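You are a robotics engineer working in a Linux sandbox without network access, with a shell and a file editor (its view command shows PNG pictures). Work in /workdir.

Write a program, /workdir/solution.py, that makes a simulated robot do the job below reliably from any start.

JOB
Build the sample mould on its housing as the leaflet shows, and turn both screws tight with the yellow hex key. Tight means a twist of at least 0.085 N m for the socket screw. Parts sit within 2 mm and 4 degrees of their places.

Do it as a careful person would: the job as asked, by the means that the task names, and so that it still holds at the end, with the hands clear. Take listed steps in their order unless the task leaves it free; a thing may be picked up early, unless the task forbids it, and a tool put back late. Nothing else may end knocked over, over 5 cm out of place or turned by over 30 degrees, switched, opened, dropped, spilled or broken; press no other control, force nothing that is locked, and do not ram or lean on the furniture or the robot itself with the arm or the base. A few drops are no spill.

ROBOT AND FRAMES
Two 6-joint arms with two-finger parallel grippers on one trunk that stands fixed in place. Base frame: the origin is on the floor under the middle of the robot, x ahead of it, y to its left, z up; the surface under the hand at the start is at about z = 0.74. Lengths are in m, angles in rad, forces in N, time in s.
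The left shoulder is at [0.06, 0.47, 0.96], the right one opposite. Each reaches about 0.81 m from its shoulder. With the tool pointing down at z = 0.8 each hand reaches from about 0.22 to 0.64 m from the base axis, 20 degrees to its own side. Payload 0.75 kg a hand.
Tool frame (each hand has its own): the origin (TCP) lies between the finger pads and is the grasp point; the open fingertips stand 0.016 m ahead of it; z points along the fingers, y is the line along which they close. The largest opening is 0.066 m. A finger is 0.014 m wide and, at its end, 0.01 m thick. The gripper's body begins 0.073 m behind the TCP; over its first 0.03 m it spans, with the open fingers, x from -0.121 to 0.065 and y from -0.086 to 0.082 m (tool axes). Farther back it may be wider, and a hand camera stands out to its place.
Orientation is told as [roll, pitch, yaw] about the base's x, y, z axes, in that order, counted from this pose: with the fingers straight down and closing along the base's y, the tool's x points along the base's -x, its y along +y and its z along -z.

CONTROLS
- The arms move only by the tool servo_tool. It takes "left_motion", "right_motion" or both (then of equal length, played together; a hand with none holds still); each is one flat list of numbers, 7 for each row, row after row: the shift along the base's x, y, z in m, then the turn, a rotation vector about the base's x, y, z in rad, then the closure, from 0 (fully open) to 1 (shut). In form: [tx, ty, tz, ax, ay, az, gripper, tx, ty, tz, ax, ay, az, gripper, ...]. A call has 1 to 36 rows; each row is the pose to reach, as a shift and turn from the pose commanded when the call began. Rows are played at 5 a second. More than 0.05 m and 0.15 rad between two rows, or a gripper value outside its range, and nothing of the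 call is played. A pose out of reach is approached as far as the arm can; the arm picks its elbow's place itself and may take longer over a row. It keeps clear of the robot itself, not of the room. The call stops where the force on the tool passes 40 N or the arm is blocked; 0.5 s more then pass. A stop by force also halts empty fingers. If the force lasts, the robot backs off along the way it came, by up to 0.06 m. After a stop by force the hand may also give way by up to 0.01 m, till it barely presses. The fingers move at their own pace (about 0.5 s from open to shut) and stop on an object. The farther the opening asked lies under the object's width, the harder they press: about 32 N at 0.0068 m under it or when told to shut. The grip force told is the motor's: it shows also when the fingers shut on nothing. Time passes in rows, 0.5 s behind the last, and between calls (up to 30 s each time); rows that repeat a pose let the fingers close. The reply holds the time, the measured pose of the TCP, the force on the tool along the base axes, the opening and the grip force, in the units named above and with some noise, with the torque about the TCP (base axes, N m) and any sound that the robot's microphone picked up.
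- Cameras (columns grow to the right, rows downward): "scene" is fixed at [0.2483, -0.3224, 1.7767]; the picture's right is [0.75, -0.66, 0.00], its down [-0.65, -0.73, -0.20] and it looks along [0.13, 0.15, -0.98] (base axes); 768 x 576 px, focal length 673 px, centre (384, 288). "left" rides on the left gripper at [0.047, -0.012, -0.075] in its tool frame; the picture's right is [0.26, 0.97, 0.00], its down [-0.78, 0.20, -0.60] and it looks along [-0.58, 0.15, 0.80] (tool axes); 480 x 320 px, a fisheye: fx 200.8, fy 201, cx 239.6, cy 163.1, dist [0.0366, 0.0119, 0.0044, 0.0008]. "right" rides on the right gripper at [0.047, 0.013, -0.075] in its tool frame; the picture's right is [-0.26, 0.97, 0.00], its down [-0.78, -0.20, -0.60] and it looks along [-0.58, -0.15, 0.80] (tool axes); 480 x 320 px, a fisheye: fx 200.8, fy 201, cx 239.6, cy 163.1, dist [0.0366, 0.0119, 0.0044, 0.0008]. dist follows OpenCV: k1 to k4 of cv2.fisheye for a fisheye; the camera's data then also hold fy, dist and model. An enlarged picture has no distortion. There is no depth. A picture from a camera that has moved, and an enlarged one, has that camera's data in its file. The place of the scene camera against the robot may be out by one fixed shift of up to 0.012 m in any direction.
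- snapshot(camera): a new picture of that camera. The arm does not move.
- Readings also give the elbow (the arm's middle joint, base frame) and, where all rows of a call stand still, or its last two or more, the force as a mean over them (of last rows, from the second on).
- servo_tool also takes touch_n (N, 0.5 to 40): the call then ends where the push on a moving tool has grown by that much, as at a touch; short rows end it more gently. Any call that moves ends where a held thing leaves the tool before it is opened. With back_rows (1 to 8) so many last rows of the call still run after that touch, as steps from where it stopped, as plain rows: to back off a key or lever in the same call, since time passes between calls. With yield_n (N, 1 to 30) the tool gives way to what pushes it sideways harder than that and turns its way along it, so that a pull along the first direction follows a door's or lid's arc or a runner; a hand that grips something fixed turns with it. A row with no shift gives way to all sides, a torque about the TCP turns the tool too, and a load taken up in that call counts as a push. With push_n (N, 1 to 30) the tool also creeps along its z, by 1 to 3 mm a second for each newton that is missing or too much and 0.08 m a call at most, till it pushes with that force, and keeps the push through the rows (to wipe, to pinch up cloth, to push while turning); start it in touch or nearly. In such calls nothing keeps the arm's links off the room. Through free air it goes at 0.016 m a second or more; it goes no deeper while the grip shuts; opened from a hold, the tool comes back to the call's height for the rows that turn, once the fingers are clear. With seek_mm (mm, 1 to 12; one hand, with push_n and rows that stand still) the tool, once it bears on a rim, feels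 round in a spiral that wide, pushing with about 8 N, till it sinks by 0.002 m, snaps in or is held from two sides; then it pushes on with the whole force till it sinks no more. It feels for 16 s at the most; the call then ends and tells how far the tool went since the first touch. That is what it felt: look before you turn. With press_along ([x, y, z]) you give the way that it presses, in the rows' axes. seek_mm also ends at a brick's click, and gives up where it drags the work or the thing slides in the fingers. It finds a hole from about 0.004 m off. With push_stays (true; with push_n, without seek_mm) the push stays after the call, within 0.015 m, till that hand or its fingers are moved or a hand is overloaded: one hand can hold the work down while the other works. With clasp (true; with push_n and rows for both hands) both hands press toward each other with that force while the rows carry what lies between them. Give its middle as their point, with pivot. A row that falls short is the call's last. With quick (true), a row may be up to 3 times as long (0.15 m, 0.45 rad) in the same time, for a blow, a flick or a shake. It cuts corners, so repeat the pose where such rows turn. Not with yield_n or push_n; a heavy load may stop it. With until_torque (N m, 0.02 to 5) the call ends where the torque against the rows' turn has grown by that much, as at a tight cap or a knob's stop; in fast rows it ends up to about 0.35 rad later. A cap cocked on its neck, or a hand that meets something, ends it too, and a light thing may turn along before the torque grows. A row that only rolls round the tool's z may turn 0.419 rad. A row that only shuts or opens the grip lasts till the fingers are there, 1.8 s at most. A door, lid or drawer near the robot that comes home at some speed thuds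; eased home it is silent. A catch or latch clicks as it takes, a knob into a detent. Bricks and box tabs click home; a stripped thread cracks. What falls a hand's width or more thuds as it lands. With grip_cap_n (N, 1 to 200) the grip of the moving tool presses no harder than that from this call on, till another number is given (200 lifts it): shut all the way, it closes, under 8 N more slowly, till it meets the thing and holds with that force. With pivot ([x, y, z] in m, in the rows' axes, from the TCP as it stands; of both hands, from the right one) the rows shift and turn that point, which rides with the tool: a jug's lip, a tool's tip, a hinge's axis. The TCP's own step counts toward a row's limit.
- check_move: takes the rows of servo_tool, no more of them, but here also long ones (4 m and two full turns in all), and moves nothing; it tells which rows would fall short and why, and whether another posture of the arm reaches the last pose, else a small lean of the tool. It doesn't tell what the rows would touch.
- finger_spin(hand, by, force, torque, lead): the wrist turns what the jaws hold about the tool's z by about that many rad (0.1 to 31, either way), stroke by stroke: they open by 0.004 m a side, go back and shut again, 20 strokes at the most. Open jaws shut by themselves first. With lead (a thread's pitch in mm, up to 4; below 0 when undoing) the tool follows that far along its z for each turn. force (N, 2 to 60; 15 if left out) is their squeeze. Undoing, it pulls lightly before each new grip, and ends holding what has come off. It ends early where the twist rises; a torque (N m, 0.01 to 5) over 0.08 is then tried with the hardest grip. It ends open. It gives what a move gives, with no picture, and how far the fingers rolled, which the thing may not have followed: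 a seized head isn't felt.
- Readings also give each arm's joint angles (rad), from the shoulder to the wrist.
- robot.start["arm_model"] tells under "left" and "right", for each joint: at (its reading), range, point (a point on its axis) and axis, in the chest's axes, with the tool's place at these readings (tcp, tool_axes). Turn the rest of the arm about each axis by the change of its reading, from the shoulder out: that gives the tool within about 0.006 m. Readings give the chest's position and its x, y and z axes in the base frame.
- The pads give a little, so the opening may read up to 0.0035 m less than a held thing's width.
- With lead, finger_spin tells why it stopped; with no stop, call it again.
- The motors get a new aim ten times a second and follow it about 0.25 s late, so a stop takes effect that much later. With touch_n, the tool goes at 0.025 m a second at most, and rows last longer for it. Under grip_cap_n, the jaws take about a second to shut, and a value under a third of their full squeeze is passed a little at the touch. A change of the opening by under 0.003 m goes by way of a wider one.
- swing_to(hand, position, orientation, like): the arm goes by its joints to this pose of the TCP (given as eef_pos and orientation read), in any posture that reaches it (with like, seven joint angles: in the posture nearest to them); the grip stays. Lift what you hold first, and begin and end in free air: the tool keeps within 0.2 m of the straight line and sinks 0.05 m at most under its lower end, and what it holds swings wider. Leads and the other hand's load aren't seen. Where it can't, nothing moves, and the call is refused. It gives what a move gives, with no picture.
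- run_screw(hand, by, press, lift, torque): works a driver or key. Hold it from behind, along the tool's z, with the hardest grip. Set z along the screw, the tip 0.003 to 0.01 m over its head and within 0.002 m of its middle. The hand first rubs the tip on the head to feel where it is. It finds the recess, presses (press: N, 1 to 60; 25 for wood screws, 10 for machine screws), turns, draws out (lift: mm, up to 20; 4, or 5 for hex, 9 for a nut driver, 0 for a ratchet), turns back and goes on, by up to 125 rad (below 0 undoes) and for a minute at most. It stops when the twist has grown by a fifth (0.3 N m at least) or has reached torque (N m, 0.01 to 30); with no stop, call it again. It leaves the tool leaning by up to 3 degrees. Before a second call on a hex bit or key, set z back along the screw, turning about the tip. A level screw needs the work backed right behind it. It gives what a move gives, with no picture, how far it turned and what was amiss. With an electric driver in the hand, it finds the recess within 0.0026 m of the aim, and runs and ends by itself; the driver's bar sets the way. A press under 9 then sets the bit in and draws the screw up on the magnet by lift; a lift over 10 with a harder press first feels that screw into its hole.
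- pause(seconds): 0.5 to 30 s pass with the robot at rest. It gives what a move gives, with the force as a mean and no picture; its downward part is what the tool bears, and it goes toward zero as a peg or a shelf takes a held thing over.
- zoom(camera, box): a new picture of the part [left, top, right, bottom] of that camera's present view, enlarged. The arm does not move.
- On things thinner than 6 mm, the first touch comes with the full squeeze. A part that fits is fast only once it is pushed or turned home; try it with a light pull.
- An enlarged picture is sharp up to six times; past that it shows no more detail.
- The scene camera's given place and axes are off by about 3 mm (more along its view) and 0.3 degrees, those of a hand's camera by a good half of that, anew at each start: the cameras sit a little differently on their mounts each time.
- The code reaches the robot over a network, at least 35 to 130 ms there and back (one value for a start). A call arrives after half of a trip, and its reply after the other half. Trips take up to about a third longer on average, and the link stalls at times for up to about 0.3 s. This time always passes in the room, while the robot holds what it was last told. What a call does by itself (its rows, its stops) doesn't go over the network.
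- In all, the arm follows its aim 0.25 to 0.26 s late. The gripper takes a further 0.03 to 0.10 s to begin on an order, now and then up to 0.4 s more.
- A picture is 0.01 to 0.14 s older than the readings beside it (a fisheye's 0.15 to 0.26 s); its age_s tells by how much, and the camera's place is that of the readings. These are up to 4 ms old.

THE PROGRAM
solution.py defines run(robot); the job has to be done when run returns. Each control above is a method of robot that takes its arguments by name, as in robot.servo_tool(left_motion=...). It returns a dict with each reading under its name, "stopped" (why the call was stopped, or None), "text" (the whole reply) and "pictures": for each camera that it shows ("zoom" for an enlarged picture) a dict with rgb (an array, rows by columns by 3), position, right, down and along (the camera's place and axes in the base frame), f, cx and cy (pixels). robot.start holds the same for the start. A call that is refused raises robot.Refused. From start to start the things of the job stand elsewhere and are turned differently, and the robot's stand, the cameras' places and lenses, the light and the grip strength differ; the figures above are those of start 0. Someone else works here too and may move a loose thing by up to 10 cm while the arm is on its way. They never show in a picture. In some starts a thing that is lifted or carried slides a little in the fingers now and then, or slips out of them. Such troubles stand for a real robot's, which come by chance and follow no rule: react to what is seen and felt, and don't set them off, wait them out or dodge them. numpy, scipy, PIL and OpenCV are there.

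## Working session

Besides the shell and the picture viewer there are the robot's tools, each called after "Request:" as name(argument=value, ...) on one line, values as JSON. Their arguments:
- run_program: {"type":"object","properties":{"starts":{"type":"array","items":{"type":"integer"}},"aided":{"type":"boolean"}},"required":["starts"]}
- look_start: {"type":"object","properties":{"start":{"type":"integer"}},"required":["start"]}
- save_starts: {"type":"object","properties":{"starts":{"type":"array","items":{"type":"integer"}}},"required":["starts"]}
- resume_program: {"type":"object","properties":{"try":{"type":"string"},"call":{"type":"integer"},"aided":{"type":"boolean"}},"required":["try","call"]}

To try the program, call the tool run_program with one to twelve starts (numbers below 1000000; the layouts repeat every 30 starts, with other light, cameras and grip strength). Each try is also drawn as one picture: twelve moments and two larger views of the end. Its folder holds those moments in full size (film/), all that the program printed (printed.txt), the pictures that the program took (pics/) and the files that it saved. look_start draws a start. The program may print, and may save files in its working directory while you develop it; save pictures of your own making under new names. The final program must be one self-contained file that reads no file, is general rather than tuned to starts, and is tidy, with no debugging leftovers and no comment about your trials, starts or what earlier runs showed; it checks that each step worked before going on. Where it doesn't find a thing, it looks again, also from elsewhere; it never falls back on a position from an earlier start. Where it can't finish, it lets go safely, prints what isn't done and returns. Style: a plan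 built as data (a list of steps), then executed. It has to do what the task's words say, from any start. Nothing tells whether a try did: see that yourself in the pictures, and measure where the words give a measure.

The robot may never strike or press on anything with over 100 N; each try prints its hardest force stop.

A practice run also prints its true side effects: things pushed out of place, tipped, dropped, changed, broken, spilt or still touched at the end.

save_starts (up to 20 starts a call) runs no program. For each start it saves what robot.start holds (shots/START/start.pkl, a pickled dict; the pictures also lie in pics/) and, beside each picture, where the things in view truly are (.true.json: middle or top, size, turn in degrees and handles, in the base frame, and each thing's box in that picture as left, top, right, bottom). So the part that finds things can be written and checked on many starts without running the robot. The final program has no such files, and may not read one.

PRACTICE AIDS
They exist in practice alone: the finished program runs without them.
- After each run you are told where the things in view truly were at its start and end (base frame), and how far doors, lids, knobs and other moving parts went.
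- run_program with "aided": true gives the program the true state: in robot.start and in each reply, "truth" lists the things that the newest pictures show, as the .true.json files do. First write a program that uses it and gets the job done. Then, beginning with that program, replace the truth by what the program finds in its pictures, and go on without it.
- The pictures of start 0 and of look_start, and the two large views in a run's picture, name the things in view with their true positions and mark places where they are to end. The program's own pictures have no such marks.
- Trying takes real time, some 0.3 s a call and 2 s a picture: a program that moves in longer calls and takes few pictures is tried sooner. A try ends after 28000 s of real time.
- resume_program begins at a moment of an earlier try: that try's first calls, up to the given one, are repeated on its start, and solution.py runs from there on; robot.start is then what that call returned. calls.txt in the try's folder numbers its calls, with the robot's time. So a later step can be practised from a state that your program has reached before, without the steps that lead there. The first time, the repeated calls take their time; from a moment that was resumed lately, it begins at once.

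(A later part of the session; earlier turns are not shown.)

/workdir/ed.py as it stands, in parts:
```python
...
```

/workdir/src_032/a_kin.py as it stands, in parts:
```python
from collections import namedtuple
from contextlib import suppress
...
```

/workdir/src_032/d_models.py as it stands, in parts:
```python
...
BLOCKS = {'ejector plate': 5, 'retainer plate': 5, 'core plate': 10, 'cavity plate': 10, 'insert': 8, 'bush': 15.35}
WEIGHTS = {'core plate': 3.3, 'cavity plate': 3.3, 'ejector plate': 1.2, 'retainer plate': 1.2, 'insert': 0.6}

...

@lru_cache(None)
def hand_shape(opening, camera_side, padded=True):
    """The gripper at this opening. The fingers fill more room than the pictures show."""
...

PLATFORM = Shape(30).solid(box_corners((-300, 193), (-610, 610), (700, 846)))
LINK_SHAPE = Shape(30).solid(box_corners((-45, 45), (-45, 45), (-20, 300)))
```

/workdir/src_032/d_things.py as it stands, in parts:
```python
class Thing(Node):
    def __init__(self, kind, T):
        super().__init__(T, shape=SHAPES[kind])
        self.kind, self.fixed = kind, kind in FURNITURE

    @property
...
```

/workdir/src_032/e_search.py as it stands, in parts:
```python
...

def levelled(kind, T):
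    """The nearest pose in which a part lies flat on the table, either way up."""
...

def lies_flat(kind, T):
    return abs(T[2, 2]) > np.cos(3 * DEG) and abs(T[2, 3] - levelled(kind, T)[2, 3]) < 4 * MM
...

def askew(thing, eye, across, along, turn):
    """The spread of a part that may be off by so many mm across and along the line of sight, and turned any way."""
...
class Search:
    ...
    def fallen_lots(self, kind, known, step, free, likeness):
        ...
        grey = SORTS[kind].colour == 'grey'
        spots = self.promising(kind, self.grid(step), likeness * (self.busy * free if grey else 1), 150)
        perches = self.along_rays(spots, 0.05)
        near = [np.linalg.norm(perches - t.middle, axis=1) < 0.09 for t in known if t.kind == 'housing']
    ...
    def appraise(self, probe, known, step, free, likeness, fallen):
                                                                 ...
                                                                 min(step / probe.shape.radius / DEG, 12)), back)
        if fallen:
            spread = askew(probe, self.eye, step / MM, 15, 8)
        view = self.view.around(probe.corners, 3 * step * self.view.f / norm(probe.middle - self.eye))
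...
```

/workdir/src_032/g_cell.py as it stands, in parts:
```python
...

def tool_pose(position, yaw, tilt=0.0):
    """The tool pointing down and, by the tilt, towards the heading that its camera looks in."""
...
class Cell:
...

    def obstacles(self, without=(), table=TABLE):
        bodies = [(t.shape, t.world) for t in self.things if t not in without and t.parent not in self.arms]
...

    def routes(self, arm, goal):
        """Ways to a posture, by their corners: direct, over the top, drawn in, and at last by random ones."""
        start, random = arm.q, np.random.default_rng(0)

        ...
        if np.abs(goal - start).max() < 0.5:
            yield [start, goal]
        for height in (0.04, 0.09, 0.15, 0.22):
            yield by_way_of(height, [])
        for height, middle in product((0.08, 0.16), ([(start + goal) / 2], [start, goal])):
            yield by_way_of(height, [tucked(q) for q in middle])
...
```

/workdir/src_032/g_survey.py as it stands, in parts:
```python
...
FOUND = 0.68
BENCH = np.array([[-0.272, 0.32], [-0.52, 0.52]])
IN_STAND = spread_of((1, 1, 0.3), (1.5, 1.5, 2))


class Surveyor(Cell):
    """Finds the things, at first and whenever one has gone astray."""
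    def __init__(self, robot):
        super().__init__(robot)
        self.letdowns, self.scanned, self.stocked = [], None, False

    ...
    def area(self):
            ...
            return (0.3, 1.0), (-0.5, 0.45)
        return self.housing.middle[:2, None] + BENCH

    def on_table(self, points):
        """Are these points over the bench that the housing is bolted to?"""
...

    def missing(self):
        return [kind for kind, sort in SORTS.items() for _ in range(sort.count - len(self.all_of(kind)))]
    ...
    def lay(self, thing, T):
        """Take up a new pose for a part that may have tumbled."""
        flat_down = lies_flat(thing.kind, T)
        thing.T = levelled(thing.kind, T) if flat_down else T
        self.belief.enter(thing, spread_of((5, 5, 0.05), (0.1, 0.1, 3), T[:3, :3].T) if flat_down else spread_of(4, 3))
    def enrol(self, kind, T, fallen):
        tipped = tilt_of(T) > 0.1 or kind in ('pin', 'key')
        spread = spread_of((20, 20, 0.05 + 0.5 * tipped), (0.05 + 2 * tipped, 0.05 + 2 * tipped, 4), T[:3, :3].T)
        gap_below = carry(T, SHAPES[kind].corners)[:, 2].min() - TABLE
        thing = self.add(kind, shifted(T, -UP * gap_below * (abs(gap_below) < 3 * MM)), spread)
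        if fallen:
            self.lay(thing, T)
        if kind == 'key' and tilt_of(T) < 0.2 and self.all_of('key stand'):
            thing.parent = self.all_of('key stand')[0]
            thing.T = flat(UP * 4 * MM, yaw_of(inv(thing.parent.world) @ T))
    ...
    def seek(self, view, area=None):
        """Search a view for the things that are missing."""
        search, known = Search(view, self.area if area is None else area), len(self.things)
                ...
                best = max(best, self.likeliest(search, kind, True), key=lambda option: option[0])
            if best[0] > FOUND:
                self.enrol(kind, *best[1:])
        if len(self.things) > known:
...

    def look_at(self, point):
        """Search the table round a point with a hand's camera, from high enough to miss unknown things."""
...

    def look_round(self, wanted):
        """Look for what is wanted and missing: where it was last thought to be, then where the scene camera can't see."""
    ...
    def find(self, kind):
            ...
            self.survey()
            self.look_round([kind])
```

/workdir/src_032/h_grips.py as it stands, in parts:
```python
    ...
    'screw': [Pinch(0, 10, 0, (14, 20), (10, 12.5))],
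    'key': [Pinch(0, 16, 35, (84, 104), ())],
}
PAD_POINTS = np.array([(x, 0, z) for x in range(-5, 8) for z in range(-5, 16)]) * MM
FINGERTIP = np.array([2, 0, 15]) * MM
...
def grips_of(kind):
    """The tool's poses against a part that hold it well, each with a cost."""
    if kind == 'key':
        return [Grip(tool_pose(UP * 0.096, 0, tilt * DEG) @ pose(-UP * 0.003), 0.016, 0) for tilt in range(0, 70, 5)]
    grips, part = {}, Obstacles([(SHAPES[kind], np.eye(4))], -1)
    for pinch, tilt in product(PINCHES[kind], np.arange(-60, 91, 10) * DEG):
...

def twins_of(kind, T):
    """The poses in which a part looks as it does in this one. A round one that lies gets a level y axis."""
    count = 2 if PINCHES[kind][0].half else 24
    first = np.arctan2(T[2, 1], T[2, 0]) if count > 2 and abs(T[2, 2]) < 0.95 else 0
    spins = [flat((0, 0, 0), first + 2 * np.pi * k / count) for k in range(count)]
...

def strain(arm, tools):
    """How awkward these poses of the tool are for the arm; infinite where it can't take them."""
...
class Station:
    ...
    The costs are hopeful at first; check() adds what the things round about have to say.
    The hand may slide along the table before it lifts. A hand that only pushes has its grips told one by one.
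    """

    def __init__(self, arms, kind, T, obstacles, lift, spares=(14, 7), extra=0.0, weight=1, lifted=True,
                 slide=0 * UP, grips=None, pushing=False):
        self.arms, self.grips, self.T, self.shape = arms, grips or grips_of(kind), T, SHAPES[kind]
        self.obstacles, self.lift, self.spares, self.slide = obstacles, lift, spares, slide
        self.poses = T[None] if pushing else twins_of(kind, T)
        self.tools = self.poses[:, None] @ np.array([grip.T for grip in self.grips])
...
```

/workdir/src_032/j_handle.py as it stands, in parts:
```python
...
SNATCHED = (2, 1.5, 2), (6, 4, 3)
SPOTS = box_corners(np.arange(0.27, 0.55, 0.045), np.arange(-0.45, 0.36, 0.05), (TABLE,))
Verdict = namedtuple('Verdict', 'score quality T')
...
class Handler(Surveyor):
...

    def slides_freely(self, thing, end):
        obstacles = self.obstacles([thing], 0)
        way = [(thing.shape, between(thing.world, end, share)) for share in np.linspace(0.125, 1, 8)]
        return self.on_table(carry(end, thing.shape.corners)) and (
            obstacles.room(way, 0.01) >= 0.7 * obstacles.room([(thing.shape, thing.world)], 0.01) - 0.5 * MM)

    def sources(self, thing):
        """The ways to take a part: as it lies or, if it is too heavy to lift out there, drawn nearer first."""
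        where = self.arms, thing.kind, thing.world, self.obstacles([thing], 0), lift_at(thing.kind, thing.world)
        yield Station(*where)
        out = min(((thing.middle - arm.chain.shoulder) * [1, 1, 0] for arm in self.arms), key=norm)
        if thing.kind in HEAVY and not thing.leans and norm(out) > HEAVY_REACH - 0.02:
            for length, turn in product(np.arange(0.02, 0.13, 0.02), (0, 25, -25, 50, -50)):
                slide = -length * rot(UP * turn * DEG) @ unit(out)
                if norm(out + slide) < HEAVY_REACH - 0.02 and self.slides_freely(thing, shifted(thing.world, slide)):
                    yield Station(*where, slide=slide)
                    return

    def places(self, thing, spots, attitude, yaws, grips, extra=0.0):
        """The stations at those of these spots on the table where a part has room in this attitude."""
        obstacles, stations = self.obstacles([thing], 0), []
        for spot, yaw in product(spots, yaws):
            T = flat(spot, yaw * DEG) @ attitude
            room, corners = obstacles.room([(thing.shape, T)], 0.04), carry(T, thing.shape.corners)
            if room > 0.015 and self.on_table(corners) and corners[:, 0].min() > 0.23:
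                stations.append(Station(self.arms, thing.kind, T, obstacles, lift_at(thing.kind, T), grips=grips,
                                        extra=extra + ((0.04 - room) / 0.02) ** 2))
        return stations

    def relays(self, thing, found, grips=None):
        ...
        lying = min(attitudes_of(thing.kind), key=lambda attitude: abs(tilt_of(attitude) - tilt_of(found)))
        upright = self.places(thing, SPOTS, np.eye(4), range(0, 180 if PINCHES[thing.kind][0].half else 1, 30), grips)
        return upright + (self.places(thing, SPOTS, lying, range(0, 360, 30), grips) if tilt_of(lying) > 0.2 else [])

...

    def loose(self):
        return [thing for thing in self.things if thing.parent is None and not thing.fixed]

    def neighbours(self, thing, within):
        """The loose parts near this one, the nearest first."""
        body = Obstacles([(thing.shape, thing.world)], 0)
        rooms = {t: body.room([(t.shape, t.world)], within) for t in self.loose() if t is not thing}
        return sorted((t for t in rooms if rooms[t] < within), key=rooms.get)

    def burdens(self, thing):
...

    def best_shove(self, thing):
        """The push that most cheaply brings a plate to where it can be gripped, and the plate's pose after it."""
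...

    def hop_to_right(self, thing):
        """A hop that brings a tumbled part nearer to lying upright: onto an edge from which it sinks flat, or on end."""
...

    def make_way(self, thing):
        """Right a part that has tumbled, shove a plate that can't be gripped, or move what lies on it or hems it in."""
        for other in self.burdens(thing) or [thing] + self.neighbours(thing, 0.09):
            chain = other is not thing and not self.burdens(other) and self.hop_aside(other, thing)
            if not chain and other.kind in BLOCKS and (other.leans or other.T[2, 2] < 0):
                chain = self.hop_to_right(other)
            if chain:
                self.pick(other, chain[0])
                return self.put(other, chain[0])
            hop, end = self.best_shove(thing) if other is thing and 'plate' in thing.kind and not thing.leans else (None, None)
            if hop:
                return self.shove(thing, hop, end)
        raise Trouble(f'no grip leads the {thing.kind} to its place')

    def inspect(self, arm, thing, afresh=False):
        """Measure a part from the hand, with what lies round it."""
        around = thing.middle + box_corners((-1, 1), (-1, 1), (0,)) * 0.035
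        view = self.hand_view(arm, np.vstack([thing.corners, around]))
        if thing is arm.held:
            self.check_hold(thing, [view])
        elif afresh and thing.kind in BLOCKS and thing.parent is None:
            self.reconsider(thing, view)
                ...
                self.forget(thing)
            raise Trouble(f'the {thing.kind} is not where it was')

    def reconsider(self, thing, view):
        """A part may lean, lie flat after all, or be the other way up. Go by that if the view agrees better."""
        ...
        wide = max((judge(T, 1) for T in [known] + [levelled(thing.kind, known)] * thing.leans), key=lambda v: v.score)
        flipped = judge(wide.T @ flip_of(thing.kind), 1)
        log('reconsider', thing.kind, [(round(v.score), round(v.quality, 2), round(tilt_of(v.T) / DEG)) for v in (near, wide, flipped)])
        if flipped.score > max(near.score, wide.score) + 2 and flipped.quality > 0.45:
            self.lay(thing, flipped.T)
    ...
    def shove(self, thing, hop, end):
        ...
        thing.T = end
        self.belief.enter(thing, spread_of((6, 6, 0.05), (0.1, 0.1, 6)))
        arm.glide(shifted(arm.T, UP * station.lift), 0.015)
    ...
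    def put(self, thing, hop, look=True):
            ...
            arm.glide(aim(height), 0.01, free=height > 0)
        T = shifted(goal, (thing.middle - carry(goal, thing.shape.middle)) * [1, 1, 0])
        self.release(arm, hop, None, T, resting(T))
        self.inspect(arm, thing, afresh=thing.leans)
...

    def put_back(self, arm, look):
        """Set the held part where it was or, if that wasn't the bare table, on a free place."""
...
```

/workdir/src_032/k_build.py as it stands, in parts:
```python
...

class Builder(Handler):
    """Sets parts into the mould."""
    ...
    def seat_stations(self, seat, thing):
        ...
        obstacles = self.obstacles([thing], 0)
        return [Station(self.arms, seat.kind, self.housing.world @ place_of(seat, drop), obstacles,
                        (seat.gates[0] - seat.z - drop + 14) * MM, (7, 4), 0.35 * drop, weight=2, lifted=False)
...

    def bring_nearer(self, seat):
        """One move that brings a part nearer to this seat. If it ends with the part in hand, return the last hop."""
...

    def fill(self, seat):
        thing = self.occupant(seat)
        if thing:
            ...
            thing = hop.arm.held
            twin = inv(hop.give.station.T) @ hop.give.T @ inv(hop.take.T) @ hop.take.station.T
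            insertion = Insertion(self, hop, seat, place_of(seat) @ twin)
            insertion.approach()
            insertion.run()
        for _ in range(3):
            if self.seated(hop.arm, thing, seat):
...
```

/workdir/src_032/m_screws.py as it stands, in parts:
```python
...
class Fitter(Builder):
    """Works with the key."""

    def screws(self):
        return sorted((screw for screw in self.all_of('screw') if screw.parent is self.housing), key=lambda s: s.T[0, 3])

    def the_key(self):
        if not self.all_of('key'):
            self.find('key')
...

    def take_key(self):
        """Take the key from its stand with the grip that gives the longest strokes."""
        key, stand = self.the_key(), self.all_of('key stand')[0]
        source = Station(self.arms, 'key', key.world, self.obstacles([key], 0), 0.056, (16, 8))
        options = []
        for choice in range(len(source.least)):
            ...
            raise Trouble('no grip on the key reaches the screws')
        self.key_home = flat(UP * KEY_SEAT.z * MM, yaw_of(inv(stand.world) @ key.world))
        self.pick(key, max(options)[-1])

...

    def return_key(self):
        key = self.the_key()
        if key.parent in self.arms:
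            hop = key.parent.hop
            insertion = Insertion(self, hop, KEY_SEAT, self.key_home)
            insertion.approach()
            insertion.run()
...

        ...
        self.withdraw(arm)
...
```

```bash
cd /workdir; cat > p1.py <<'E'
from ed import *
sub('a_kin.py', "from collections import namedtuple", "from collections import Counter, namedtuple")
sub('d_things.py', "(-300, 193), (-610, 610)", "(-300, 180), (-610, 610)")
sub('d_things.py', "        self.kind, self.fixed = kind, kind in FURNITURE\n", "        self.kind, self.fixed, self.examined = kind, kind in FURNITURE, False\n")
sub('d_models.py', "WEIGHTS = {", "ROUND = ('pin', 'spring', 'screw')\nTWO_FACED = ('retainer plate',)\nWEIGHTS = {")
between('e_search.py', 'def levelled(', 'def lies_flat(', '''def laid_along(kind, T, axis):
    """The nearest pose in which a part touches the table with its z along this axis."""
    R = Rotation.align_vectors([axis], [T[:3, 2]])[0] * Rotation.from_matrix(T[:3, :3])
    return shifted(grounded(kind, R.as_rotvec()), np.r_[carry(T, SHAPES[kind].middle)[:2], TABLE])


def levelled(kind, T):
    """The nearest pose in which a part lies flat on the table, either way up."""
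    return laid_along(kind, T, UP * np.copysign(1, T[2, 2]))


def lain_down(kind, T):
    """The nearest pose in which a round part rests on the table."""
    slope = min((attitude[2, 2] for attitude in attitudes_of(kind)), key=lambda slope: abs(slope - T[2, 2]))
    return laid_along(kind, T, unit(T[:3, 2] * [1, 1, 0]) * np.sqrt(max(1 - slope ** 2, 0)) + UP * slope)


''')
sub('e_search.py', '''def askew(''', '''def face_up(kind, T):
    """A plate that is the same on both faces is never upside down."""
    return T @ flip_of(kind) if kind in TWO_FACED and T[2, 2] < 0 else T


def askew(''')
sub('e_search.py', '''        spots = self.promising(kind, self.grid(step), likeness * (self.busy * free if grey else 1), 150)
''', '''        unprinted = 1 - self.cover([(t.shape, t.world) for t in known if t.kind == 'leaflet'], 0.02)
        spots = self.promising(kind, self.grid(step), likeness * unprinted * (self.busy * free if grey else 1), 150)
''')

# ---- cell: low routes
sub('g_cell.py', '''def tool_pose(''', '''BENCH = np.array([[-0.272, 0.32], [-0.52, 0.52]])
CARRYING_HEIGHT = 0.045


def tool_pose(''')
sub('g_survey.py', "BENCH = np.array([[-0.272, 0.32], [-0.52, 0.52]])\n", "")
between('g_survey.py', "    def on_table(", "    def missing(", "")
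sub('g_cell.py', '''    def obstacles(self, without''', '''    def loose(self):
        return [thing for thing in self.things if thing.parent is None and not thing.fixed]

    def inland(self, points):
        """How far these points stay from the edges of the bench that the housing is bolted to."""
        offsets = (points - self.housing.middle)[..., :2]
        return np.minimum(offsets - BENCH[:, 0], BENCH[:, 1] - offsets).min()

    def obstacles(self, without''')
between('j_handle.py', "    def loose(self):", "    def neighbours(", "")
sub('g_cell.py', '''    def routes(self, arm, goal):
        """Ways to a posture, by their corners: direct, over the top, drawn in, and at last by random ones."""
''', '''    def low_route(self, arm, goal, bulge):
        """The corners of a way that keeps the load as low as the things below allow, and the risk of that way."""
        obstacles, load, (first, last) = self.obstacles(), arm.held, (arm.true_pose(q) for q in (arm.q, goal))
        shares = np.linspace(0, 1, len(self.rows_along(arm, [arm.q, goal])) // 2 + 2)
        aside = bulge * unit(np.cross(gap(first, last)[:3], UP))
        tools = [shifted(arm.true_pose(arm.q + share * (goal - arm.q)), aside * np.sin(np.pi * share)) for share in shares]
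        postures, reach = [arm.joints_for(T) for T in tools], [norm((T[:3, 3] - arm.chain.shoulder)[:2]) for T in tools]
        if any(q is None for q in postures) or max(reach) > max(reach[0], reach[-1], 0.55) + 0.01:
            return np.inf, []
        feet = np.array([carry(T @ load.T, load.shape.corners)[:, 2].min() - TABLE for T in tools])
        heights = np.where(shares % 1 == 0, np.maximum(feet, CARRYING_HEIGHT), CARRYING_HEIGHT)
        for k, q in enumerate(postures):
            while heights[k] < 0.25 and obstacles.room(arm.bodies(self.raised(arm, q, heights[k] - feet[k])), 0.025) < 0.025:
                heights[k] += 0.012
        heights = (heights - 0.04 * np.maximum(np.abs(np.subtract(*np.indices((len(shares),) * 2))) - 1, 0)).max(1)
        corners = [arm.q] + [self.raised(arm, q, rise) for q, rise in zip(postures, heights - feet)] + [goal]
        if min(map(arm.chain.room, corners[1:-1])) < 0.02 or np.abs(np.diff(corners, axis=0)).max() > 0.8:
            return np.inf, []
        middles = np.array([carry(T @ load.T, load.shape.middle) for T in tools])
        brinks = np.clip([(0.08 - self.inland(middle)) / 0.06 for middle in middles], 0, 1)
        return (heights + 0.3 * brinks)[1:] @ np.maximum(np.linalg.norm(np.diff(middles, axis=0), axis=1), 0.02), corners

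    def routes(self, arm, goal):
        """Ways to a posture, by their corners: direct, low with a load, over the top, drawn in, and at last by random ones."""
''')
sub('g_cell.py', '''            yield [start, goal]
''', '''            yield [start, goal]
        lows = [self.low_route(arm, goal, bulge) for bulge in (0, 0.05, -0.05, 0.1, -0.1, 0.16, -0.16) if arm.held]
        yield from (corners for _, corners in sorted(lows, key=lambda low: low[0]) if corners)
''')

# ---- survey
sub('g_survey.py', "self.letdowns, self.scanned, self.stocked = [], None, False", "self.letdowns, self.scanned, self.stocked, self.fruitless = [], None, False, Counter()")
sub('g_survey.py', "        return self.housing.middle[:2, None] + BENCH\n", "        return np.maximum(self.housing.middle[:2, None] + BENCH, [[PLATFORM.corners[:, 0].max()], [-np.inf]])\n")
sub('g_survey.py', '''        flat_down = lies_flat(thing.kind, T)
''', '''        T = face_up(thing.kind, T)
        flat_down = lies_flat(thing.kind, T)
''')
between('g_survey.py', "        tipped = tilt_of(T) > 0.1 or", "        if fallen:\n", '''        gap_below = carry(T, SHAPES[kind].corners)[:, 2].min() - TABLE
        lying = kind in ROUND and tilt_of(T) > 0.2 and abs(gap_below) < 4 * MM
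        unsure = not lying and (tilt_of(T) > 0.1 or kind in BERTHS)
        T = lain_down(kind, T) if lying else shifted(T, -UP * gap_below * (abs(gap_below) < 3 * MM))
        thing = self.add(kind, T, spread_of((20, 20, 0.05 + 0.5 * unsure), (0.05 + 2 * unsure, 0.05 + 2 * unsure, 4), T[:3, :3].T))
''')
sub('g_survey.py', "            if best[0] > FOUND:\n", "            if best[0] > FOUND - 0.05 * min(self.fruitless[kind], 3):\n")
sub('g_survey.py', '''        """Search a view for the things that are missing."""''', '''        """Search a view for the things that are missing. After fruitless searches a fainter likeness will do."""''')
between('g_survey.py', "    def look_at(self, point):", "    def look_round(", '''    def hover_over(self, marks):
        """Aim the nearer hand's camera at these marks, from high enough to miss unknown things; return its arm or None."""
        arm = min(self.arms, key=lambda arm: norm(arm.chain.shoulder - marks.mean(0)))
        self.park(arm.other)
        T = self.vantage(arm, marks, [], TABLE + 0.1)
        if T is None:
            return None
        self.travel(arm, T)
        arm.mishaps.append(T)
        return arm

    def look_at(self, point):
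        """Search the table round a point with a hand's camera."""
        marks = point + box_corners((-0.08, 0, 0.08), (-0.08, 0, 0.08), (0,))
        arm = self.hover_over(marks)
        if arm:
            view = self.hand_view(arm, np.vstack([marks, marks + UP * 0.05]), 15)
            self.study([view], self.sights())
            self.seek(view, np.clip(point[:2, None] + np.array([-0.11, 0.11]), *np.transpose(self.area)[..., None]))

''')
sub('g_survey.py', '''            self.look_round([kind])
''', '''            self.look_round([kind])
            self.fruitless[kind] += kind in self.missing()
''')

# ---- grips
sub('h_grips.py', "    'key': [Pinch(0, 16, 35, (84, 104), ())],\n}\n", "    'key': [Pinch(90, 5.6, 0, (0, 84), (46, 54, 62))],\n}\nHANDLE_GRIPS = [Grip(tool_pose(UP * 0.096, 0, tilt * DEG) @ pose(-UP * 0.003), 0.016, 0) for tilt in range(0, 70, 5)]\n")
between('h_grips.py', "    if kind == 'key':\n        return [Grip(", "    grips, part = {}", "")
between('h_grips.py', "@lru_cache(None)\ndef rakes_of", "def twins_of", '''def rakes_at(thing, bearing, opening):
    """The tool's poses against a part with both fingertips behind its top, on the side of this bearing."""
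    rakes, part, hand = [], Obstacles([(thing.shape, thing.world)], -1), hand_shape(opening, 1)
    top = thing.corners[:, 2].max()
    crest = thing.corners[thing.corners[:, 2] > top - 0.015].mean(0)
    for yaw, tilt in product((0, np.pi), np.arange(-40, 51, 10) * DEG):
        T = tool_pose(crest, bearing + yaw, tilt)
        T[2, 3] += top - 7 * MM - carry(T, hand.solids[1].corners)[:, 2].min()
        while (lack := 0.003 - part.room([(hand, T)], 0.003)) > 0:
            T = shifted(T, heading(bearing) * max(lack, MM))
        rakes.append(Grip(inv(thing.world) @ T, opening * MM, 2 * tilt ** 2))
    return rakes


''')
sub('h_grips.py', "    count = 2 if PINCHES[kind][0].half else 24\n", "    count = 24 if kind in ROUND else 2\n")

# ---- handling
between('j_handle.py', "    def slides_freely(", "    def places(", '''    def slides_freely(self, thing, end):
        obstacles = self.obstacles([thing], 0)
        way = [(thing.shape, between(thing.world, end, share)) for share in np.linspace(0.125, 1, 8)]
        room = obstacles.room([(thing.shape, thing.world)], 0.01)
        return self.inland(carry(end, thing.shape.corners)) > BRINK and (
            obstacles.room(way, 0.01) >= min(0.7 * room, room) - (3 if thing.leans else 0.5) * MM)

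    def sources(self, thing):
        """The ways to take a part: as it lies or, if it is too heavy to lift out there, drawn nearer first."""
        where = self.arms, thing.kind, thing.world, self.obstacles([thing], 0), lift_at(thing.kind, thing.world)
        yield Station(*where)
        out = min(((thing.middle - arm.chain.shoulder) * [1, 1, 0] for arm in self.arms), key=norm)
        if thing.kind in HEAVY and not thing.leans and norm(out) > HEAVY_REACH - 0.02:
            for length, turn in product(np.arange(0.02, 0.15, 0.02), (0, 25, -25, 50, -50, 70, -70)):
                slide = -length * rot(UP * turn * DEG) @ unit(out)
                if norm(out + slide) < HEAVY_REACH - 0.02 and self.slides_freely(thing, shifted(thing.world, slide)):
                    station = Station(*where, slide=slide)
                    if station.best()[1]:
                        yield station
                        return

''')
sub('j_handle.py', "SPOTS = box", "BRINK = 0.018\nSPOTS = box")
sub('j_handle.py', '''            if room > 0.015 and self.on_table(corners) and corners[:, 0].min() > 0.23:
                stations.append(Station(self.arms, thing.kind, T, obstacles, lift_at(thing.kind, T), grips=grips,
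                                        extra=extra + ((0.04 - room) / 0.02) ** 2))
''', '''            if room > 0.015 and self.inland(corners) > BRINK and corners[:, 0].min() > 0.23:
                cost = extra + ((0.04 - room) / 0.02) ** 2 + (max(0.09 - self.inland(spot), 0) / 0.04) ** 2
                stations.append(Station(self.arms, thing.kind, T, obstacles, lift_at(thing.kind, T), extra=cost, grips=grips))
''')
sub('j_handle.py', '''        upright = self.places(thing, SPOTS, np.eye(4), range(0, 180 if PINCHES[thing.kind][0].half else 1, 30), grips)
''', '''        yaws = () if thing.kind == 'key' else (0,) if thing.kind in ROUND else range(0, 180, 30)
        upright = self.places(thing, SPOTS, np.eye(4), yaws, grips, 12 * (thing.kind == 'pin'))
''')
between('j_handle.py', "    def best_shove(", "    def hop_to_right(", '''    def outlook(self, thing, T):
        """What it would cost to take a plate that has been shoved to this pose."""
        upside_down, obstacles = T[2, 2] < 0, self.obstacles([thing], 0)
        where = self.arms, thing.kind, T, obstacles, lift_at(thing.kind, T)
        grips = snatches_of(thing.kind) if upside_down else None
        cost = min(Station(*where, grips=grips).best()[0], 12 + Station(*where, lifted=False, grips=grips).best()[0])
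        return min(cost, 40 if thing.leans else np.inf) + 16 * upside_down

    def best_shove(self, thing):
        """The push that most cheaply brings a plate to where it can be gripped, and the plate's pose after it."""
        obstacles, lift, best = self.obstacles([thing], 0), lift_at(thing.kind, thing.world), (np.inf, None, None)
        on_edge, lengths = abs(thing.world[2, 2]) < 0.3, (0.04, 0.06) if thing.leans else (0.03, 0.055, 0.08, 0.11, 0.14, 0.18)
        for quarter, skew in product((1, 3) if on_edge else range(4), np.array([0, 20, -20]) * DEG):
            bearing, rakes = yaw_of(thing.world) + quarter * np.pi / 2 + skew, None
            for length in lengths:
                end = shifted(turned(thing.world, UP * skew, thing.middle), -length * heading(bearing))
                if self.slides_freely(thing, end):
                    rakes = rakes or rakes_at(thing, bearing, 44 if quarter % 2 else 20)
                    slide = -(length + 0.003 + 0.03 * abs(skew)) * heading(bearing)
                    cost, hop = Station(self.arms, thing.kind, thing.world, obstacles, lift, (0,), lifted=False,
                                        slide=slide, grips=rakes, pushing=True).best()
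                    if hop:
                        end = turned(end, np.cross(heading(bearing), UP) * on_edge, carry(end, thing.shape.middle))
                        end = face_up(thing.kind, levelled(thing.kind, end)) if thing.leans else end
                        best = min(best, (cost + 30 * length + 14 * abs(skew) + self.outlook(thing, end), hop, end),
                                   key=lambda option: option[0])
        return best[1:]

''')
between('j_handle.py', "    def make_way(", "    def inspect(", '''    def make_way(self, thing):
        """Look closely at a part that can't be taken. Then right it, shove it, or move what lies on it or hems it in."""
        arm = not thing.examined and self.hover_over(thing.corners)
        if arm:
            self.belief.loosen(thing, resting(thing.T))
            return self.inspect(arm, thing, afresh=True)
        for other in self.burdens(thing) or [thing] + self.neighbours(thing, 0.09):
            chain = other is not thing and not self.burdens(other) and self.hop_aside(other, thing)
            if not chain and other.kind in BLOCKS and (other.leans or other.T[2, 2] < 0):
                chain = self.hop_to_right(other)
            if chain:
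                self.pick(other, chain[0])
                return self.put(other, chain[0])
            hop, end = self.best_shove(other) if 'plate' in other.kind and (other is thing or other.leans) else (None, None)
            if hop:
                return self.shove(other, hop, end)
        for other in [thing] + self.burdens(thing):
            self.forget(other)
        raise Trouble(f'no grip leads the {thing.kind} to its place')

''')
sub('j_handle.py', '''            raise Trouble(f'the {thing.kind} is not where it was')
''', '''            raise Trouble(f'the {thing.kind} is not where it was')
        thing.examined = True
''')
sub('j_handle.py', "        flipped = judge(wide.T @ flip_of(thing.kind), 1)\n", "        flipped = wide if thing.kind in TWO_FACED else judge(wide.T @ flip_of(thing.kind), 1)\n")
sub('j_handle.py', "max(near.score, wide.score) + 2 and", "max(near.score, wide.score) + 12 and")
sub('j_handle.py', "        T = shifted(goal, (thing.middle - carry(goal, thing.shape.middle)) * [1, 1, 0])\n", "        T = face_up(thing.kind, shifted(goal, (thing.middle - carry(goal, thing.shape.middle)) * [1, 1, 0]))\n")
sub('j_handle.py', "self.belief.enter(thing, spread_of((6, 6, 0.05), (0.1, 0.1, 6)))", "self.belief.enter(thing, spread_of((6, 6, 0.05), (0.1, 0.1, 6)))")

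# ---- building / key
sub('k_build.py', "Station(self.arms, seat.kind, self.housing.world @ place_of(seat, drop), obstacles,", "Station(self.arms, seat.kind, self.base_of(seat).world @ place_of(seat, drop), obstacles,")
sub('m_screws.py', '''        key, stand = self.the_key(), self.all_of('key stand')[0]
        source = Station(self.arms, 'key', key.world, self.obstacles([key], 0), 0.056, (16, 8))
''', '''        if self.the_key().parent is None:
            self.fill(KEY_SEAT)
        key, stand = self.the_key(), self.all_of('key stand')[0]
        source = Station(self.arms, 'key', key.world, self.obstacles([key], 0), 0.056, (16, 8), grips=HANDLE_GRIPS)
''')
sub('m_screws.py', '''"""Take the key from its stand with the grip that gives the longest strokes."""''', '''"""Take the key from its stand with the grip that gives the longest strokes. A fallen key goes there first."""''')
sub('m_screws.py', '''        key = self.the_key()
        if key.parent in self.arms:
''', '''        key = self.the_key()
        if key.parent is None:
            self.fill(KEY_SEAT)
        elif key.parent in self.arms:
''')
sub('m_screws.py', "        if arm.held.kind != 'key':\n", "        if arm.hop.take.station.grips is not HANDLE_GRIPS:\n")
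sub('w_plan.py', "except (Trouble, fitter.robot.Refused) as trouble:", "except (Trouble, LookupError, ValueError, fitter.robot.Refused) as trouble:")
sub('w_plan.py', "with suppress(Trouble, robot.Refused):", "with suppress(Trouble, LookupError, ValueError, robot.Refused):")
E
python3 p1.py && ./mk.sh e20.py; cat dev.py; python3 --version; grep -n "on_table\|rakes_of" src/*.py u*.py t*.py s*.py | grep -v solution
```

```text
import pickle, sys, json, time, glob
ARGV=list(sys.argv)
from PIL import Image
from mont import mont
for _f in sorted(glob.glob('/workdir/src/[a-w]_*.py')): exec(compile(open(_f).read(),_f,'exec'))
np.set_printoptions(precision=4,suppress=True,linewidth=170)
def overlay(view,things,blockers=(),scale=2,crop=None):
    im=cv2.resize(view.rgb.astype(np.uint8),None,fx=scale,fy=scale,interpolation=cv2.INTER_CUBIC)
    for t in things:
        tr=Trace(view,t,list(things)+list(blockers),[],3)
        for p in tr.pixels: cv2.circle(im,tuple(np.round(((p+0.5)*scale-0.5)*16).astype(int).tolist()),12,(255,0,255),-1,cv2.LINE_AA,4)
    return Image.fromarray(im)
def mmdeg(g): return np.round(np.r_[g[:3]/MM,g[3:]/DEG],2)
def plot(series,w=700,h=170,title=''):
    im=np.full((h,w,3),255,np.uint8); cols=[(0,0,220),(220,0,0),(0,150,0),(200,130,0),(150,0,150),(0,150,150)]
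    lo=min(np.nanmin(s) for s in series); hi=max(np.nanmax(s) for s in series); hi=max(hi,lo+1e-6)
    st=10**np.floor(np.log10((hi-lo)/2)); st*=1 if (hi-lo)/st<8 else 2 if (hi-lo)/st<15 else 5
    Y=lambda v:(h-6-(v-lo)/(hi-lo)*(h-12))
    for g in np.arange(np.ceil(lo/st)*st,hi,st):
        cv2.line(im,(0,int(Y(g))),(w,int(Y(g))),(215,215,215)); cv2.putText(im,f'{g:g}'[:6],(0,int(Y(g))),0,.35,(0,0,0))
    for s,c in zip(series,cols):
        P=np.c_[30+np.arange(len(s))*(w-35)/max(1,len(s)-1),Y(np.asarray(s,float))]
        cv2.polylines(im,[(P*16).astype(np.int32)],False,c,1,cv2.LINE_AA,4)
    cv2.putText(im,title,(40,12),0,.45,(0,0,0)); return Image.fromarray(im)
def log(*a):
    if '-v' in ARGV: print(*a)
Python 3.13.15
src/g_survey.py:23:    def on_table(self, points):
src/h_grips.py:70:def rakes_of(kind, quarter, skew):
src/j_handle.py:32:        return self.on_table(carry(end, thing.shape.corners)) and (
src/j_handle.py:53:            if room > 0.015 and self.on_table(corners) and corners[:, 0].min() > 0.23:
src/j_handle.py:99:                rakes = [rake._replace(T=flip @ rake.T) for rake in rakes_of(thing.kind, quarter, skew)]
u2.py:10:        c,hop=Station(cell.arms,th.kind,th.world,obstacles,lift,(0,),lifted=False,slide=length*way,grips=rakes_of(th.kind,quarter,skew),pushing=True).best()
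t8.py:15:            o.append((int(cell.slides_freely(th,slide)),round(Station(cell.arms, th.kind, th.world, ob, .026, (0,), lifted=False,slide=slide, rakes=rakes_of(th.kind, quarter)).best()[0],1),round(Station(cell.arms, th.kind, shifted(th.world, slide), ob, .026).best()[0],1)))Traceback (most recent call last):
  File "/workdir/p1.py", line 3, in <module>
    sub('d_things.py', "(-300, 193), (-610, 610)", "(-300, 180), (-610, 610)")
    ~~~^^^^^^^^^^^^^^^^^^^^^^^^^^^^^^^^^^^^^^^^^^^^^^^^^^^^^^^^^^^^^^^^^^^^^^^
  File "/workdir/ed.py", line 3, in sub
    s=open(f).read(); assert s.count(a)>=1,(f,a); assert n!=1 or s.count(a)==1,(f,a,s.count(a)); open(f,'w').write(s.replace(a,b))
                             ^^^^^^^^^^^^^
AssertionError: ('/workdir/src/d_things.py', '(-300, 193), (-610, 610)')
```

```bash
cd /workdir; grep -n "^PLATFORM\|^class Thing\|^WEIGHTS" src/*.py; cp src_032/*.py src/; sed -i "s/sub('d_things.py', \"(-300/sub('d_models.py', \"(-300/" p1.py; python3 p1.py && ./mk.sh e20.py; grep -n "on_table\|rakes_of" src/*.py
```

```text
src/d_models.py:100:WEIGHTS = {'core plate': 3.3, 'cavity plate': 3.3, 'ejector plate': 1.2, 'retainer plate': 1.2, 'insert': 0.6}
src/d_models.py:132:PLATFORM = Shape(30).solid(box_corners((-300, 193), (-610, 610), (700, 846)))
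src/d_things.py:3:class Thing(Node):
3033 solution.py
```

```bash
cd /workdir; export OMP_NUM_THREADS=1; cat u2.py | head -8; cat > u7.py <<'E'
from u1 import *
# lying things at random places: do chains exist?
rng=np.random.default_rng(int(sys.argv[1]))
for k in 'pin screw spring key'.split(): print(k,len(grips_of(k)),[np.round(A[2,:3],2) for A in attitudes_of(k)])
for n in map(int,sys.argv[2:]):
  for seat in (SEATS[1],SEATS[10],KEY_SEAT):
    out=[]
    for rep in range(4):
        cell=Fitter(Fake(n)); from_truth(cell)
        for s in SEATS if seat.kind=='key' else SEATS[:SEATS.index(seat)]:
            th=[t for t in cell.all_of(s.kind) if t.parent is None]
            if th: th[0].parent=cell.housing; th[0].T=place_of(s)
        th=cell.all_of(seat.kind)[-1]; th.parent=None
        A=[A for A in attitudes_of(seat.kind) if abs(A[2,2])<.7][0]
        c0=cell.base_of(seat).middle
        while True:
            T=flat(np.r_[c0[:2]+rng.uniform(-.15,.1,2),TABLE],rng.random()*6.28)@A
            if cell.obstacles([th],0).room([(th.shape,T)],.01)>.005 and cell.inland(T[:3,3])>.05: break
        th.T=T; t0=time.process_time()
        c=cell.chain_to(th,cell.seat_stations(seat,th))
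        out.append(('NONE' if not c else ''.join(h.arm.side[0]+('U' if h.give.T[2,2]>.9 else 'l') for h in c)+f' {np.arccos(-c[-1].give.tool[2,2])/DEG:.0f}/{c[0].cost:.0f}')+f' {np.round(th.middle[:2],2)} {time.process_time()-t0:.0f}s')
    print(n,seat.kind,' | '.join(out),flush=True)
E
timeout 550 python3 u7.py 0 1 3 & timeout 550 python3 u7.py 1 2 6 | tail -6; wait
```

```text
from u1 import *
cell=ld('032_start20','trouble771'); th=cell.all_of('core plate')[0]; print(th.middle,yaw_of(th.world)/DEG,cell.housing.middle)
for s in cell.sources(th): print('source',s.slide,np.isfinite(s.least).sum(), s.best()[0])
obstacles,lift=cell.obstacles([th],0),lift_at(th.kind,th.world)
for quarter,skew in product(range(4),(0,20,-20)):
    row=[]
    for length in (0.03,0.055,0.08,0.11,0.14,.18):
        way=-heading(yaw_of(th.world)+quarter*np.pi/2+skew*DEG); end=shifted(turned(th.world,UP*skew*DEG,th.middle),length*way)
pin 208 [array([0., 0., 1.]), array([ 0.26,  0.97, -0.03])]
screw 187 [array([0., 0., 1.]), array([-0.96, -0.26,  0.14]), array([-0.,  0., -1.])]
spring 155 [array([0., 0., 1.]), array([0.26, 0.97, 0.  ])]
key 46 [array([0., 0., 1.]), array([0.  , 1.  , 0.05]), array([-0.94,  0.  ,  0.35])]
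1 pin rU 70/13 [ 0.35 -0.05] 0s | NONE [ 0.58 -0.05] 14s | rU 70/11 [ 0.56 -0.24] 0s | rU 90/16 [ 0.39 -0.03] 0s
1 screw rllU 70/25 [ 0.42 -0.14] 28s | rU 30/19 [ 0.38 -0.08] 17s | NONE [ 0.6  -0.08] 16s | rU 50/21 [ 0.44 -0.11] 16s
1 key NONE [ 0.47 -0.57] 3s | NONE [ 0.37 -0.58] 3s | NONE [ 0.38 -0.39] 3s | NONE [ 0.38 -0.47] 3s
3 pin rU 90/13 [ 0.59 -0.23] 0s | rU 90/12 [ 0.58 -0.32] 0s | NONE [ 0.58 -0.11] 9s | rU 90/13 [ 0.39 -0.11] 0s
3 screw rU 70/13 [ 0.36 -0.17] 0s | rU 60/14 [ 0.36 -0.17] 1s | rU 70/12 [ 0.37 -0.14] 0s | rlrU 70/24 [ 0.44 -0.24] 14s
3 key NONE [ 0.41 -0.67] 3s | NONE [ 0.49 -0.67] 3s | NONE [ 0.37 -0.5 ] 3s | NONE [ 0.48 -0.63] 3s
2 pin NONE [0.54 0.03] 0s | NONE [0.51 0.05] 14s | lU 50/10 [0.31 0.14] 0s | lU 50/10 [0.35 0.02] 0s
2 screw lllU 70/20 [0.37 0.07] 21s | NONE [0.54 0.13] 14s | lU 80/18 [ 0.37 -0.01] 15s | rllU 70/20 [ 0.43 -0.02] 15s
2 key NONE [ 0.37 -0.36] 3s | NONE [ 0.42 -0.38] 3s | NONE [ 0.44 -0.21] 3s | NONE [ 0.4  -0.22] 3s
6 pin rU 50/10 [ 0.45 -0.09] 0s | NONE [ 0.64 -0.21] 0s | NONE [ 0.62 -0.14] 0s | NONE [ 0.41 -0.08] 0s
6 screw lUrU 40/25 [ 0.46 -0.06] 19s | rU 50/17 [ 0.44 -0.16] 13s | rU 50/17 [ 0.4  -0.18] 14s | rU 50/17 [ 0.43 -0.09] 13s
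6 key NONE [ 0.34 -0.57] 2s | NONE [ 0.43 -0.46] 2s | NONE [ 0.47 -0.42] 2s | NONE [ 0.56 -0.44] 2s
```

```bash
cd /workdir; export OMP_NUM_THREADS=1; cat > u8.py <<'E'
from u1 import *
print([(round(np.arccos(-g.T[2,2])/DEG),round(carry(g.T,FINGERTIP)[2]/MM),round(carry(g.T,FINGERTIP)[1]/MM)) for g in grips_of('key')])
cell=Fitter(Fake(1)); from_truth(cell); th=cell.all_of('key')[0]; th.parent=None
th.T=flat((.42,-.4,TABLE),1)@attitudes_of('key')[1]
st=next(cell.sources(th)); n=len(st.grips)
print([c for c in range(2*n) if np.isfinite(st.least[c])],[c for c in range(2*n) if st.stop_for(c)])
for g in cell.seat_stations(KEY_SEAT,th): print([c for c in range(2*n) if np.isfinite(g.least[c])],[c for c in range(2*n) if g.stop_for(c)])
E
python3 u8.py
```

```text
[(60, 53, -10), (60, 53, -4), (60, 53, -1), (60, 53, 2), (60, 61, -1), (60, 61, 2), (50, 52, -1), (50, 52, 2), (50, 52, 4), (50, 52, 1), (50, 52, -2), (50, 60, -2), (60, 53, 10), (60, 53, 4), (60, 53, 1), (60, 53, -2), (60, 61, 1), (60, 61, -2), (60, 69, -2), (70, 54, 10), (70, 54, 5), (70, 54, 1), (70, 54, -2), (70, 62, 10), (70, 62, 5), (70, 62, 1), (70, 62, -2), (70, 70, 1), (70, 70, -2), (80, 54, 11), (80, 54, 5), (80, 54, 1), (80, 62, 11), (80, 62, 5), (80, 62, 1), (80, 70, 5), (80, 70, 1), (90, 54, 11), (90, 54, 5), (90, 54, 1), (90, 62, 11), (90, 62, 5), (90, 62, 1), (90, 70, 11), (90, 70, 5), (90, 70, 1)]
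[48, 49, 50, 51, 53, 61, 63, 64, 68, 71, 72, 73, 74, 77, 80, 82, 85, 88, 91] []
[52, 53] []
[46, 47, 48, 52, 53] []
[46, 47, 48, 52, 53] []
```

```bash
cd /workdir; export OMP_NUM_THREADS=1; cat > p2.py <<'E'
from ed import *
between('h_grips.py', "def twins_of(", "def strain(", '''def spun(T, count, first=0.0):
    """This pose, turned about its z to so many headings."""
    return T @ np.array([flat((0, 0, 0), first + 2 * np.pi * k / count) for k in range(count)])


def twins_of(kind, T):
    """The poses in which a part looks as it does in this one. A round one that lies gets a level y axis."""
    if kind not in ROUND:
        return spun(T, 2)
    twins = spun(T, 24, np.arctan2(T[2, 1], T[2, 0]) if abs(T[2, 2]) < 0.95 else 0)
    return np.vstack([twins, twins @ turned(np.eye(4), (0, np.pi, 0), SHAPES[kind].middle)]) if kind == 'spring' else twins


''')
sub('h_grips.py', "slide=0 * UP, grips=None, pushing=False):", "slide=0 * UP, grips=None, poses=None):")
sub('h_grips.py', "self.poses = T[None] if pushing else twins_of(kind, T)", "self.poses = twins_of(kind, T) if poses is None else poses")
sub('h_grips.py', "    The hand may slide along the table before it lifts. A hand that only pushes has its grips told one by one.\n", "    The hand may slide along the table before it lifts. Unless poses are given, any twin of the pose will do.\n")
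sub('j_handle.py', "grips=rakes, pushing=True).best()", "grips=rakes, poses=thing.world[None]).best()")
between('k_build.py', "        obstacles = self.obstacles([thing], 0)\n        return [Station(", "    def bring_nearer(", '''        obstacles, stations = self.obstacles([thing], 0), []
        for drop in [0] + [drop for drop in (8, 16, 26) if seat.z + drop < seat.gates[-1] - 20]:
            T, lift = self.base_of(seat).world @ place_of(seat, drop), (seat.gates[0] - seat.z - drop + 14) * MM
            stations.append(Station(self.arms, seat.kind, T, obstacles, lift, (7, 4), 0.35 * drop, weight=2, lifted=False,
                                    poses=spun(T, 24) if seat.kind == 'key' else None))
        return stations

''')
sub('k_build.py', '''            twin = inv(hop.give.station.T) @ hop.give.T @ inv(hop.take.T) @ hop.take.station.T
            insertion = Insertion(self, hop, seat, place_of(seat) @ twin)
            insertion.approach()
            insertion.run()
''', '''            self.set_in(hop, seat, goal_of(hop, seat))
''')
sub('k_build.py', '''    def fill(self, seat):
''', '''    def set_in(self, hop, seat, goal):
        insertion = Insertion(self, hop, seat, goal)
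        insertion.approach()
        insertion.run()

    def fill(self, seat):
''')
sub('k_build.py', '''class Builder(''', '''def goal_of(hop, seat):
    """The pose in which this hop brings its part to the seat."""
    return place_of(seat) @ inv(hop.give.station.T) @ hop.give.T @ inv(hop.take.T) @ hop.take.station.T


class Builder(''')
between('m_screws.py', "    def take_key(self):", "        options = []", '''    def stand_key_up(self):
        """Pick a fallen key up by its shaft and set it into its stand."""
        if self.the_key().parent is None:
            hop = self.fetch(KEY_SEAT)
            self.set_in(hop, KEY_SEAT, goal_of(hop, KEY_SEAT))
            self.inspect(hop.arm, self.the_key())

    def take_key(self):
        """Take the key from its stand with the grip that gives the longest strokes."""
        self.stand_key_up()
        key = self.the_key()
        source = Station(self.arms, 'key', key.world, self.obstacles([key], 0), 0.056, (16, 8), grips=HANDLE_GRIPS)
''')
sub('m_screws.py', '''        self.key_home = flat(UP * KEY_SEAT.z * MM, yaw_of(inv(stand.world) @ key.world))
''', '''        self.key_yaws.append(yaw_of(key.T))
''')
between('m_screws.py', "    def return_key(self):", "    def put_back(", '''    def return_key(self):
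        """Set the key into its stand, turned as it was found there."""
        self.stand_key_up()
        key = self.the_key()
        if key.parent in self.arms:
            hop, first, last = key.parent.hop, self.key_yaws[0], self.key_yaws[-1]
            homes = place_of(KEY_SEAT) @ np.array([flat((0, 0, 0), yaw) for yaw in (first, first + np.pi, last)])
            costs = strain(hop.arm, self.base_of(KEY_SEAT).world @ homes @ inv(key.T)) + [0, 3, 20]
            self.set_in(hop, KEY_SEAT, homes[costs.argmin()])
            self.inspect(hop.arm, key)

''')
sub('m_screws.py', '''    """Works with the key."""

''', '''    """Works with the key."""

    def __init__(self, robot):
        super().__init__(robot)
        self.key_yaws = []

''')
E
python3 p2.py && ./mk.sh e20.py; cat >> u8.py <<'E'
for c in range(2*n):
    side,g=divmod(c,n); st=next(cell.sources(th))
    if np.isfinite(st.least[c]):
        i=st.cost[side,:,g].argmin(); tool=st.tools[i,g]; arm=cell.arms[side]
        print(c, round(st.room(arm,tool,.005,0*UP)/MM,1), round(Obstacles([(st.shape, st.T)], 0).room([(hand_shape(14,-1), shifted(tool, UP * st.lift * k)) for k in (0.4, 1)], MM)/MM,1),end='; ')
print(cell.obstacles([th],0).room([(th.shape,th.T)],.05))
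E
python3 u8.py | tail -5
```

```text
3055 solution.py
[48, 49, 50, 51, 53, 61, 63, 64, 68, 71, 72, 73, 74, 77, 80, 82, 85, 88, 91] []
[50, 51, 52, 53, 54, 55, 56, 57, 58, 59, 60, 61, 62, 63, 64, 65, 66, 67, 68, 69, 70, 71, 72, 73, 74, 75, 76, 77, 78, 79, 80, 81, 82, 89, 90, 91] [50, 51, 52, 53, 54, 55, 56, 57, 58, 59, 60, 61, 62, 63, 64, 65, 66, 67, 68, 69, 70, 71, 72, 73, 74, 75, 76, 77, 78, 79, 80, 81, 82, 89, 90, 91]
[46, 47, 48, 49, 50, 51, 52, 53, 54, 55, 56, 57, 58, 59, 60, 61, 62, 63, 64, 65, 66, 67, 68, 69, 70, 71, 72, 73, 74, 75, 76, 77, 78, 79, 80, 81, 82, 86, 87, 88, 89, 90, 91] [46, 47, 48, 49, 50, 51, 52, 53, 54, 55, 56, 57, 58, 59, 60, 61, 62, 63, 64, 65, 66, 67, 68, 69, 70, 71, 72, 73, 74, 75, 76, 77, 78, 79, 80, 81, 82, 86, 87, 88, 89, 90, 91]
[46, 47, 48, 49, 50, 51, 52, 53, 54, 55, 56, 57, 58, 59, 60, 61, 62, 63, 64, 65, 66, 67, 68, 69, 70, 71, 72, 73, 74, 75, 76, 77, 78, 79, 80, 81, 82, 83, 84, 85, 86, 87, 88, 89, 90, 91] [46, 47, 48, 49, 50, 51, 52, 53, 54, 55, 56, 57, 58, 59, 60, 61, 62, 63, 64, 65, 66, 67, 68, 69, 70, 71, 72, 73, 74, 75, 76, 77, 78, 79, 80, 81, 82, 83, 84, 85, 86, 87, 88, 89, 90, 91]
48 -5.3 1.0; 49 -5.2 1.0; 50 -5.5 1.0; 51 -5.6 1.0; 53 -5.3 1.0; 61 -6.6 1.0; 63 -4.5 1.0; 64 -6.0 1.0; 68 -5.9 1.0; 71 -4.2 1.0; 72 -5.2 1.0; 73 -6.8 1.0; 74 -6.3 1.0; 77 -6.0 1.0; 80 -3.7 1.0; 82 -6.6 1.0; 85 -5.5 1.0; 88 -4.7 1.0; 91 -6.3 1.0; 0.0009677119535932656
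```

```bash
cd /workdir; export OMP_NUM_THREADS=1; python3 - <<'E'
from ed import *
sub('m_screws.py', "+ [0, 3, 20]", "+ [0, 50, 100]")
E
sed -i 's/for seat in (SEATS\[1\],SEATS\[10\],KEY_SEAT):/for seat in [(SEATS[1],SEATS[10],KEY_SEAT)[int(c)] for c in os.environ.get("W","012")]:/; s/c0=cell.base_of(seat).middle/c0=cell.housing.middle-[0,.1*(seat.kind=="key"),0]/' u7.py; W=2 timeout 550 python3 u7.py 0 1 3 2 6 | tail -4 &
cat > u9.py <<'E'
from u1 import *
cell=ld('032_start20','trouble771'); th=cell.all_of('core plate')[0]; th.examined=True
t0=time.process_time(); c=cell.chain_to(th,cell.seat_stations(SEATS[6],th)); print(describe(c), time.process_time()-t0)
t0=time.process_time(); h,end=cell.best_shove(th); print(describe(h and [h]),end is not None and end[:3,3], time.process_time()-t0)
E
python3 u9.py; wait
```

```text
right SLIDE[-0.12  0.02] G[-19.0, -0.0, 28.0] [0.59, -0.05] dir[0.05, 0.76, -0.64] op64 -> [0.51, -0.25] dir[-0.0, 0.76, -0.65] op57 2.486518447
right SLIDE[0.01 0.18] G[-87.0, -0.0, 30.0] [0.59, -0.05] dir[0.02, 0.34, -0.94] op20 -> [0.59, -0.05] dir[0.02, 0.34, -0.94] op20 [0.5987 0.1335 0.7402] 3.853229921
1 key rU 60/7 [ 0.51 -0.28] 0s | rU 80/10 [ 0.35 -0.15] 0s | rU 60/11 [ 0.58 -0.15] 0s | rU 80/8 [ 0.56 -0.34] 0s
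3 key rU 60/7 [ 0.39 -0.23] 0s | rU 60/7 [ 0.42 -0.34] 0s | rU 60/7 [ 0.38 -0.28] 0s | rU 70/8 [ 0.52 -0.35] 0s
2 key rU 80/26 [ 0.52 -0.09] 3s | rU 60/8 [0.32 0.06] 0s | rU 80/12 [ 0.38 -0.11] 0s | rU 60/9 [ 0.5  -0.09] 0s
6 key rU 60/7 [ 0.5 -0.3] 0s | rU 80/10 [ 0.55 -0.28] 0s | rU 80/9 [ 0.43 -0.19] 0s | rU 70/8 [ 0.63 -0.32] 0s
```

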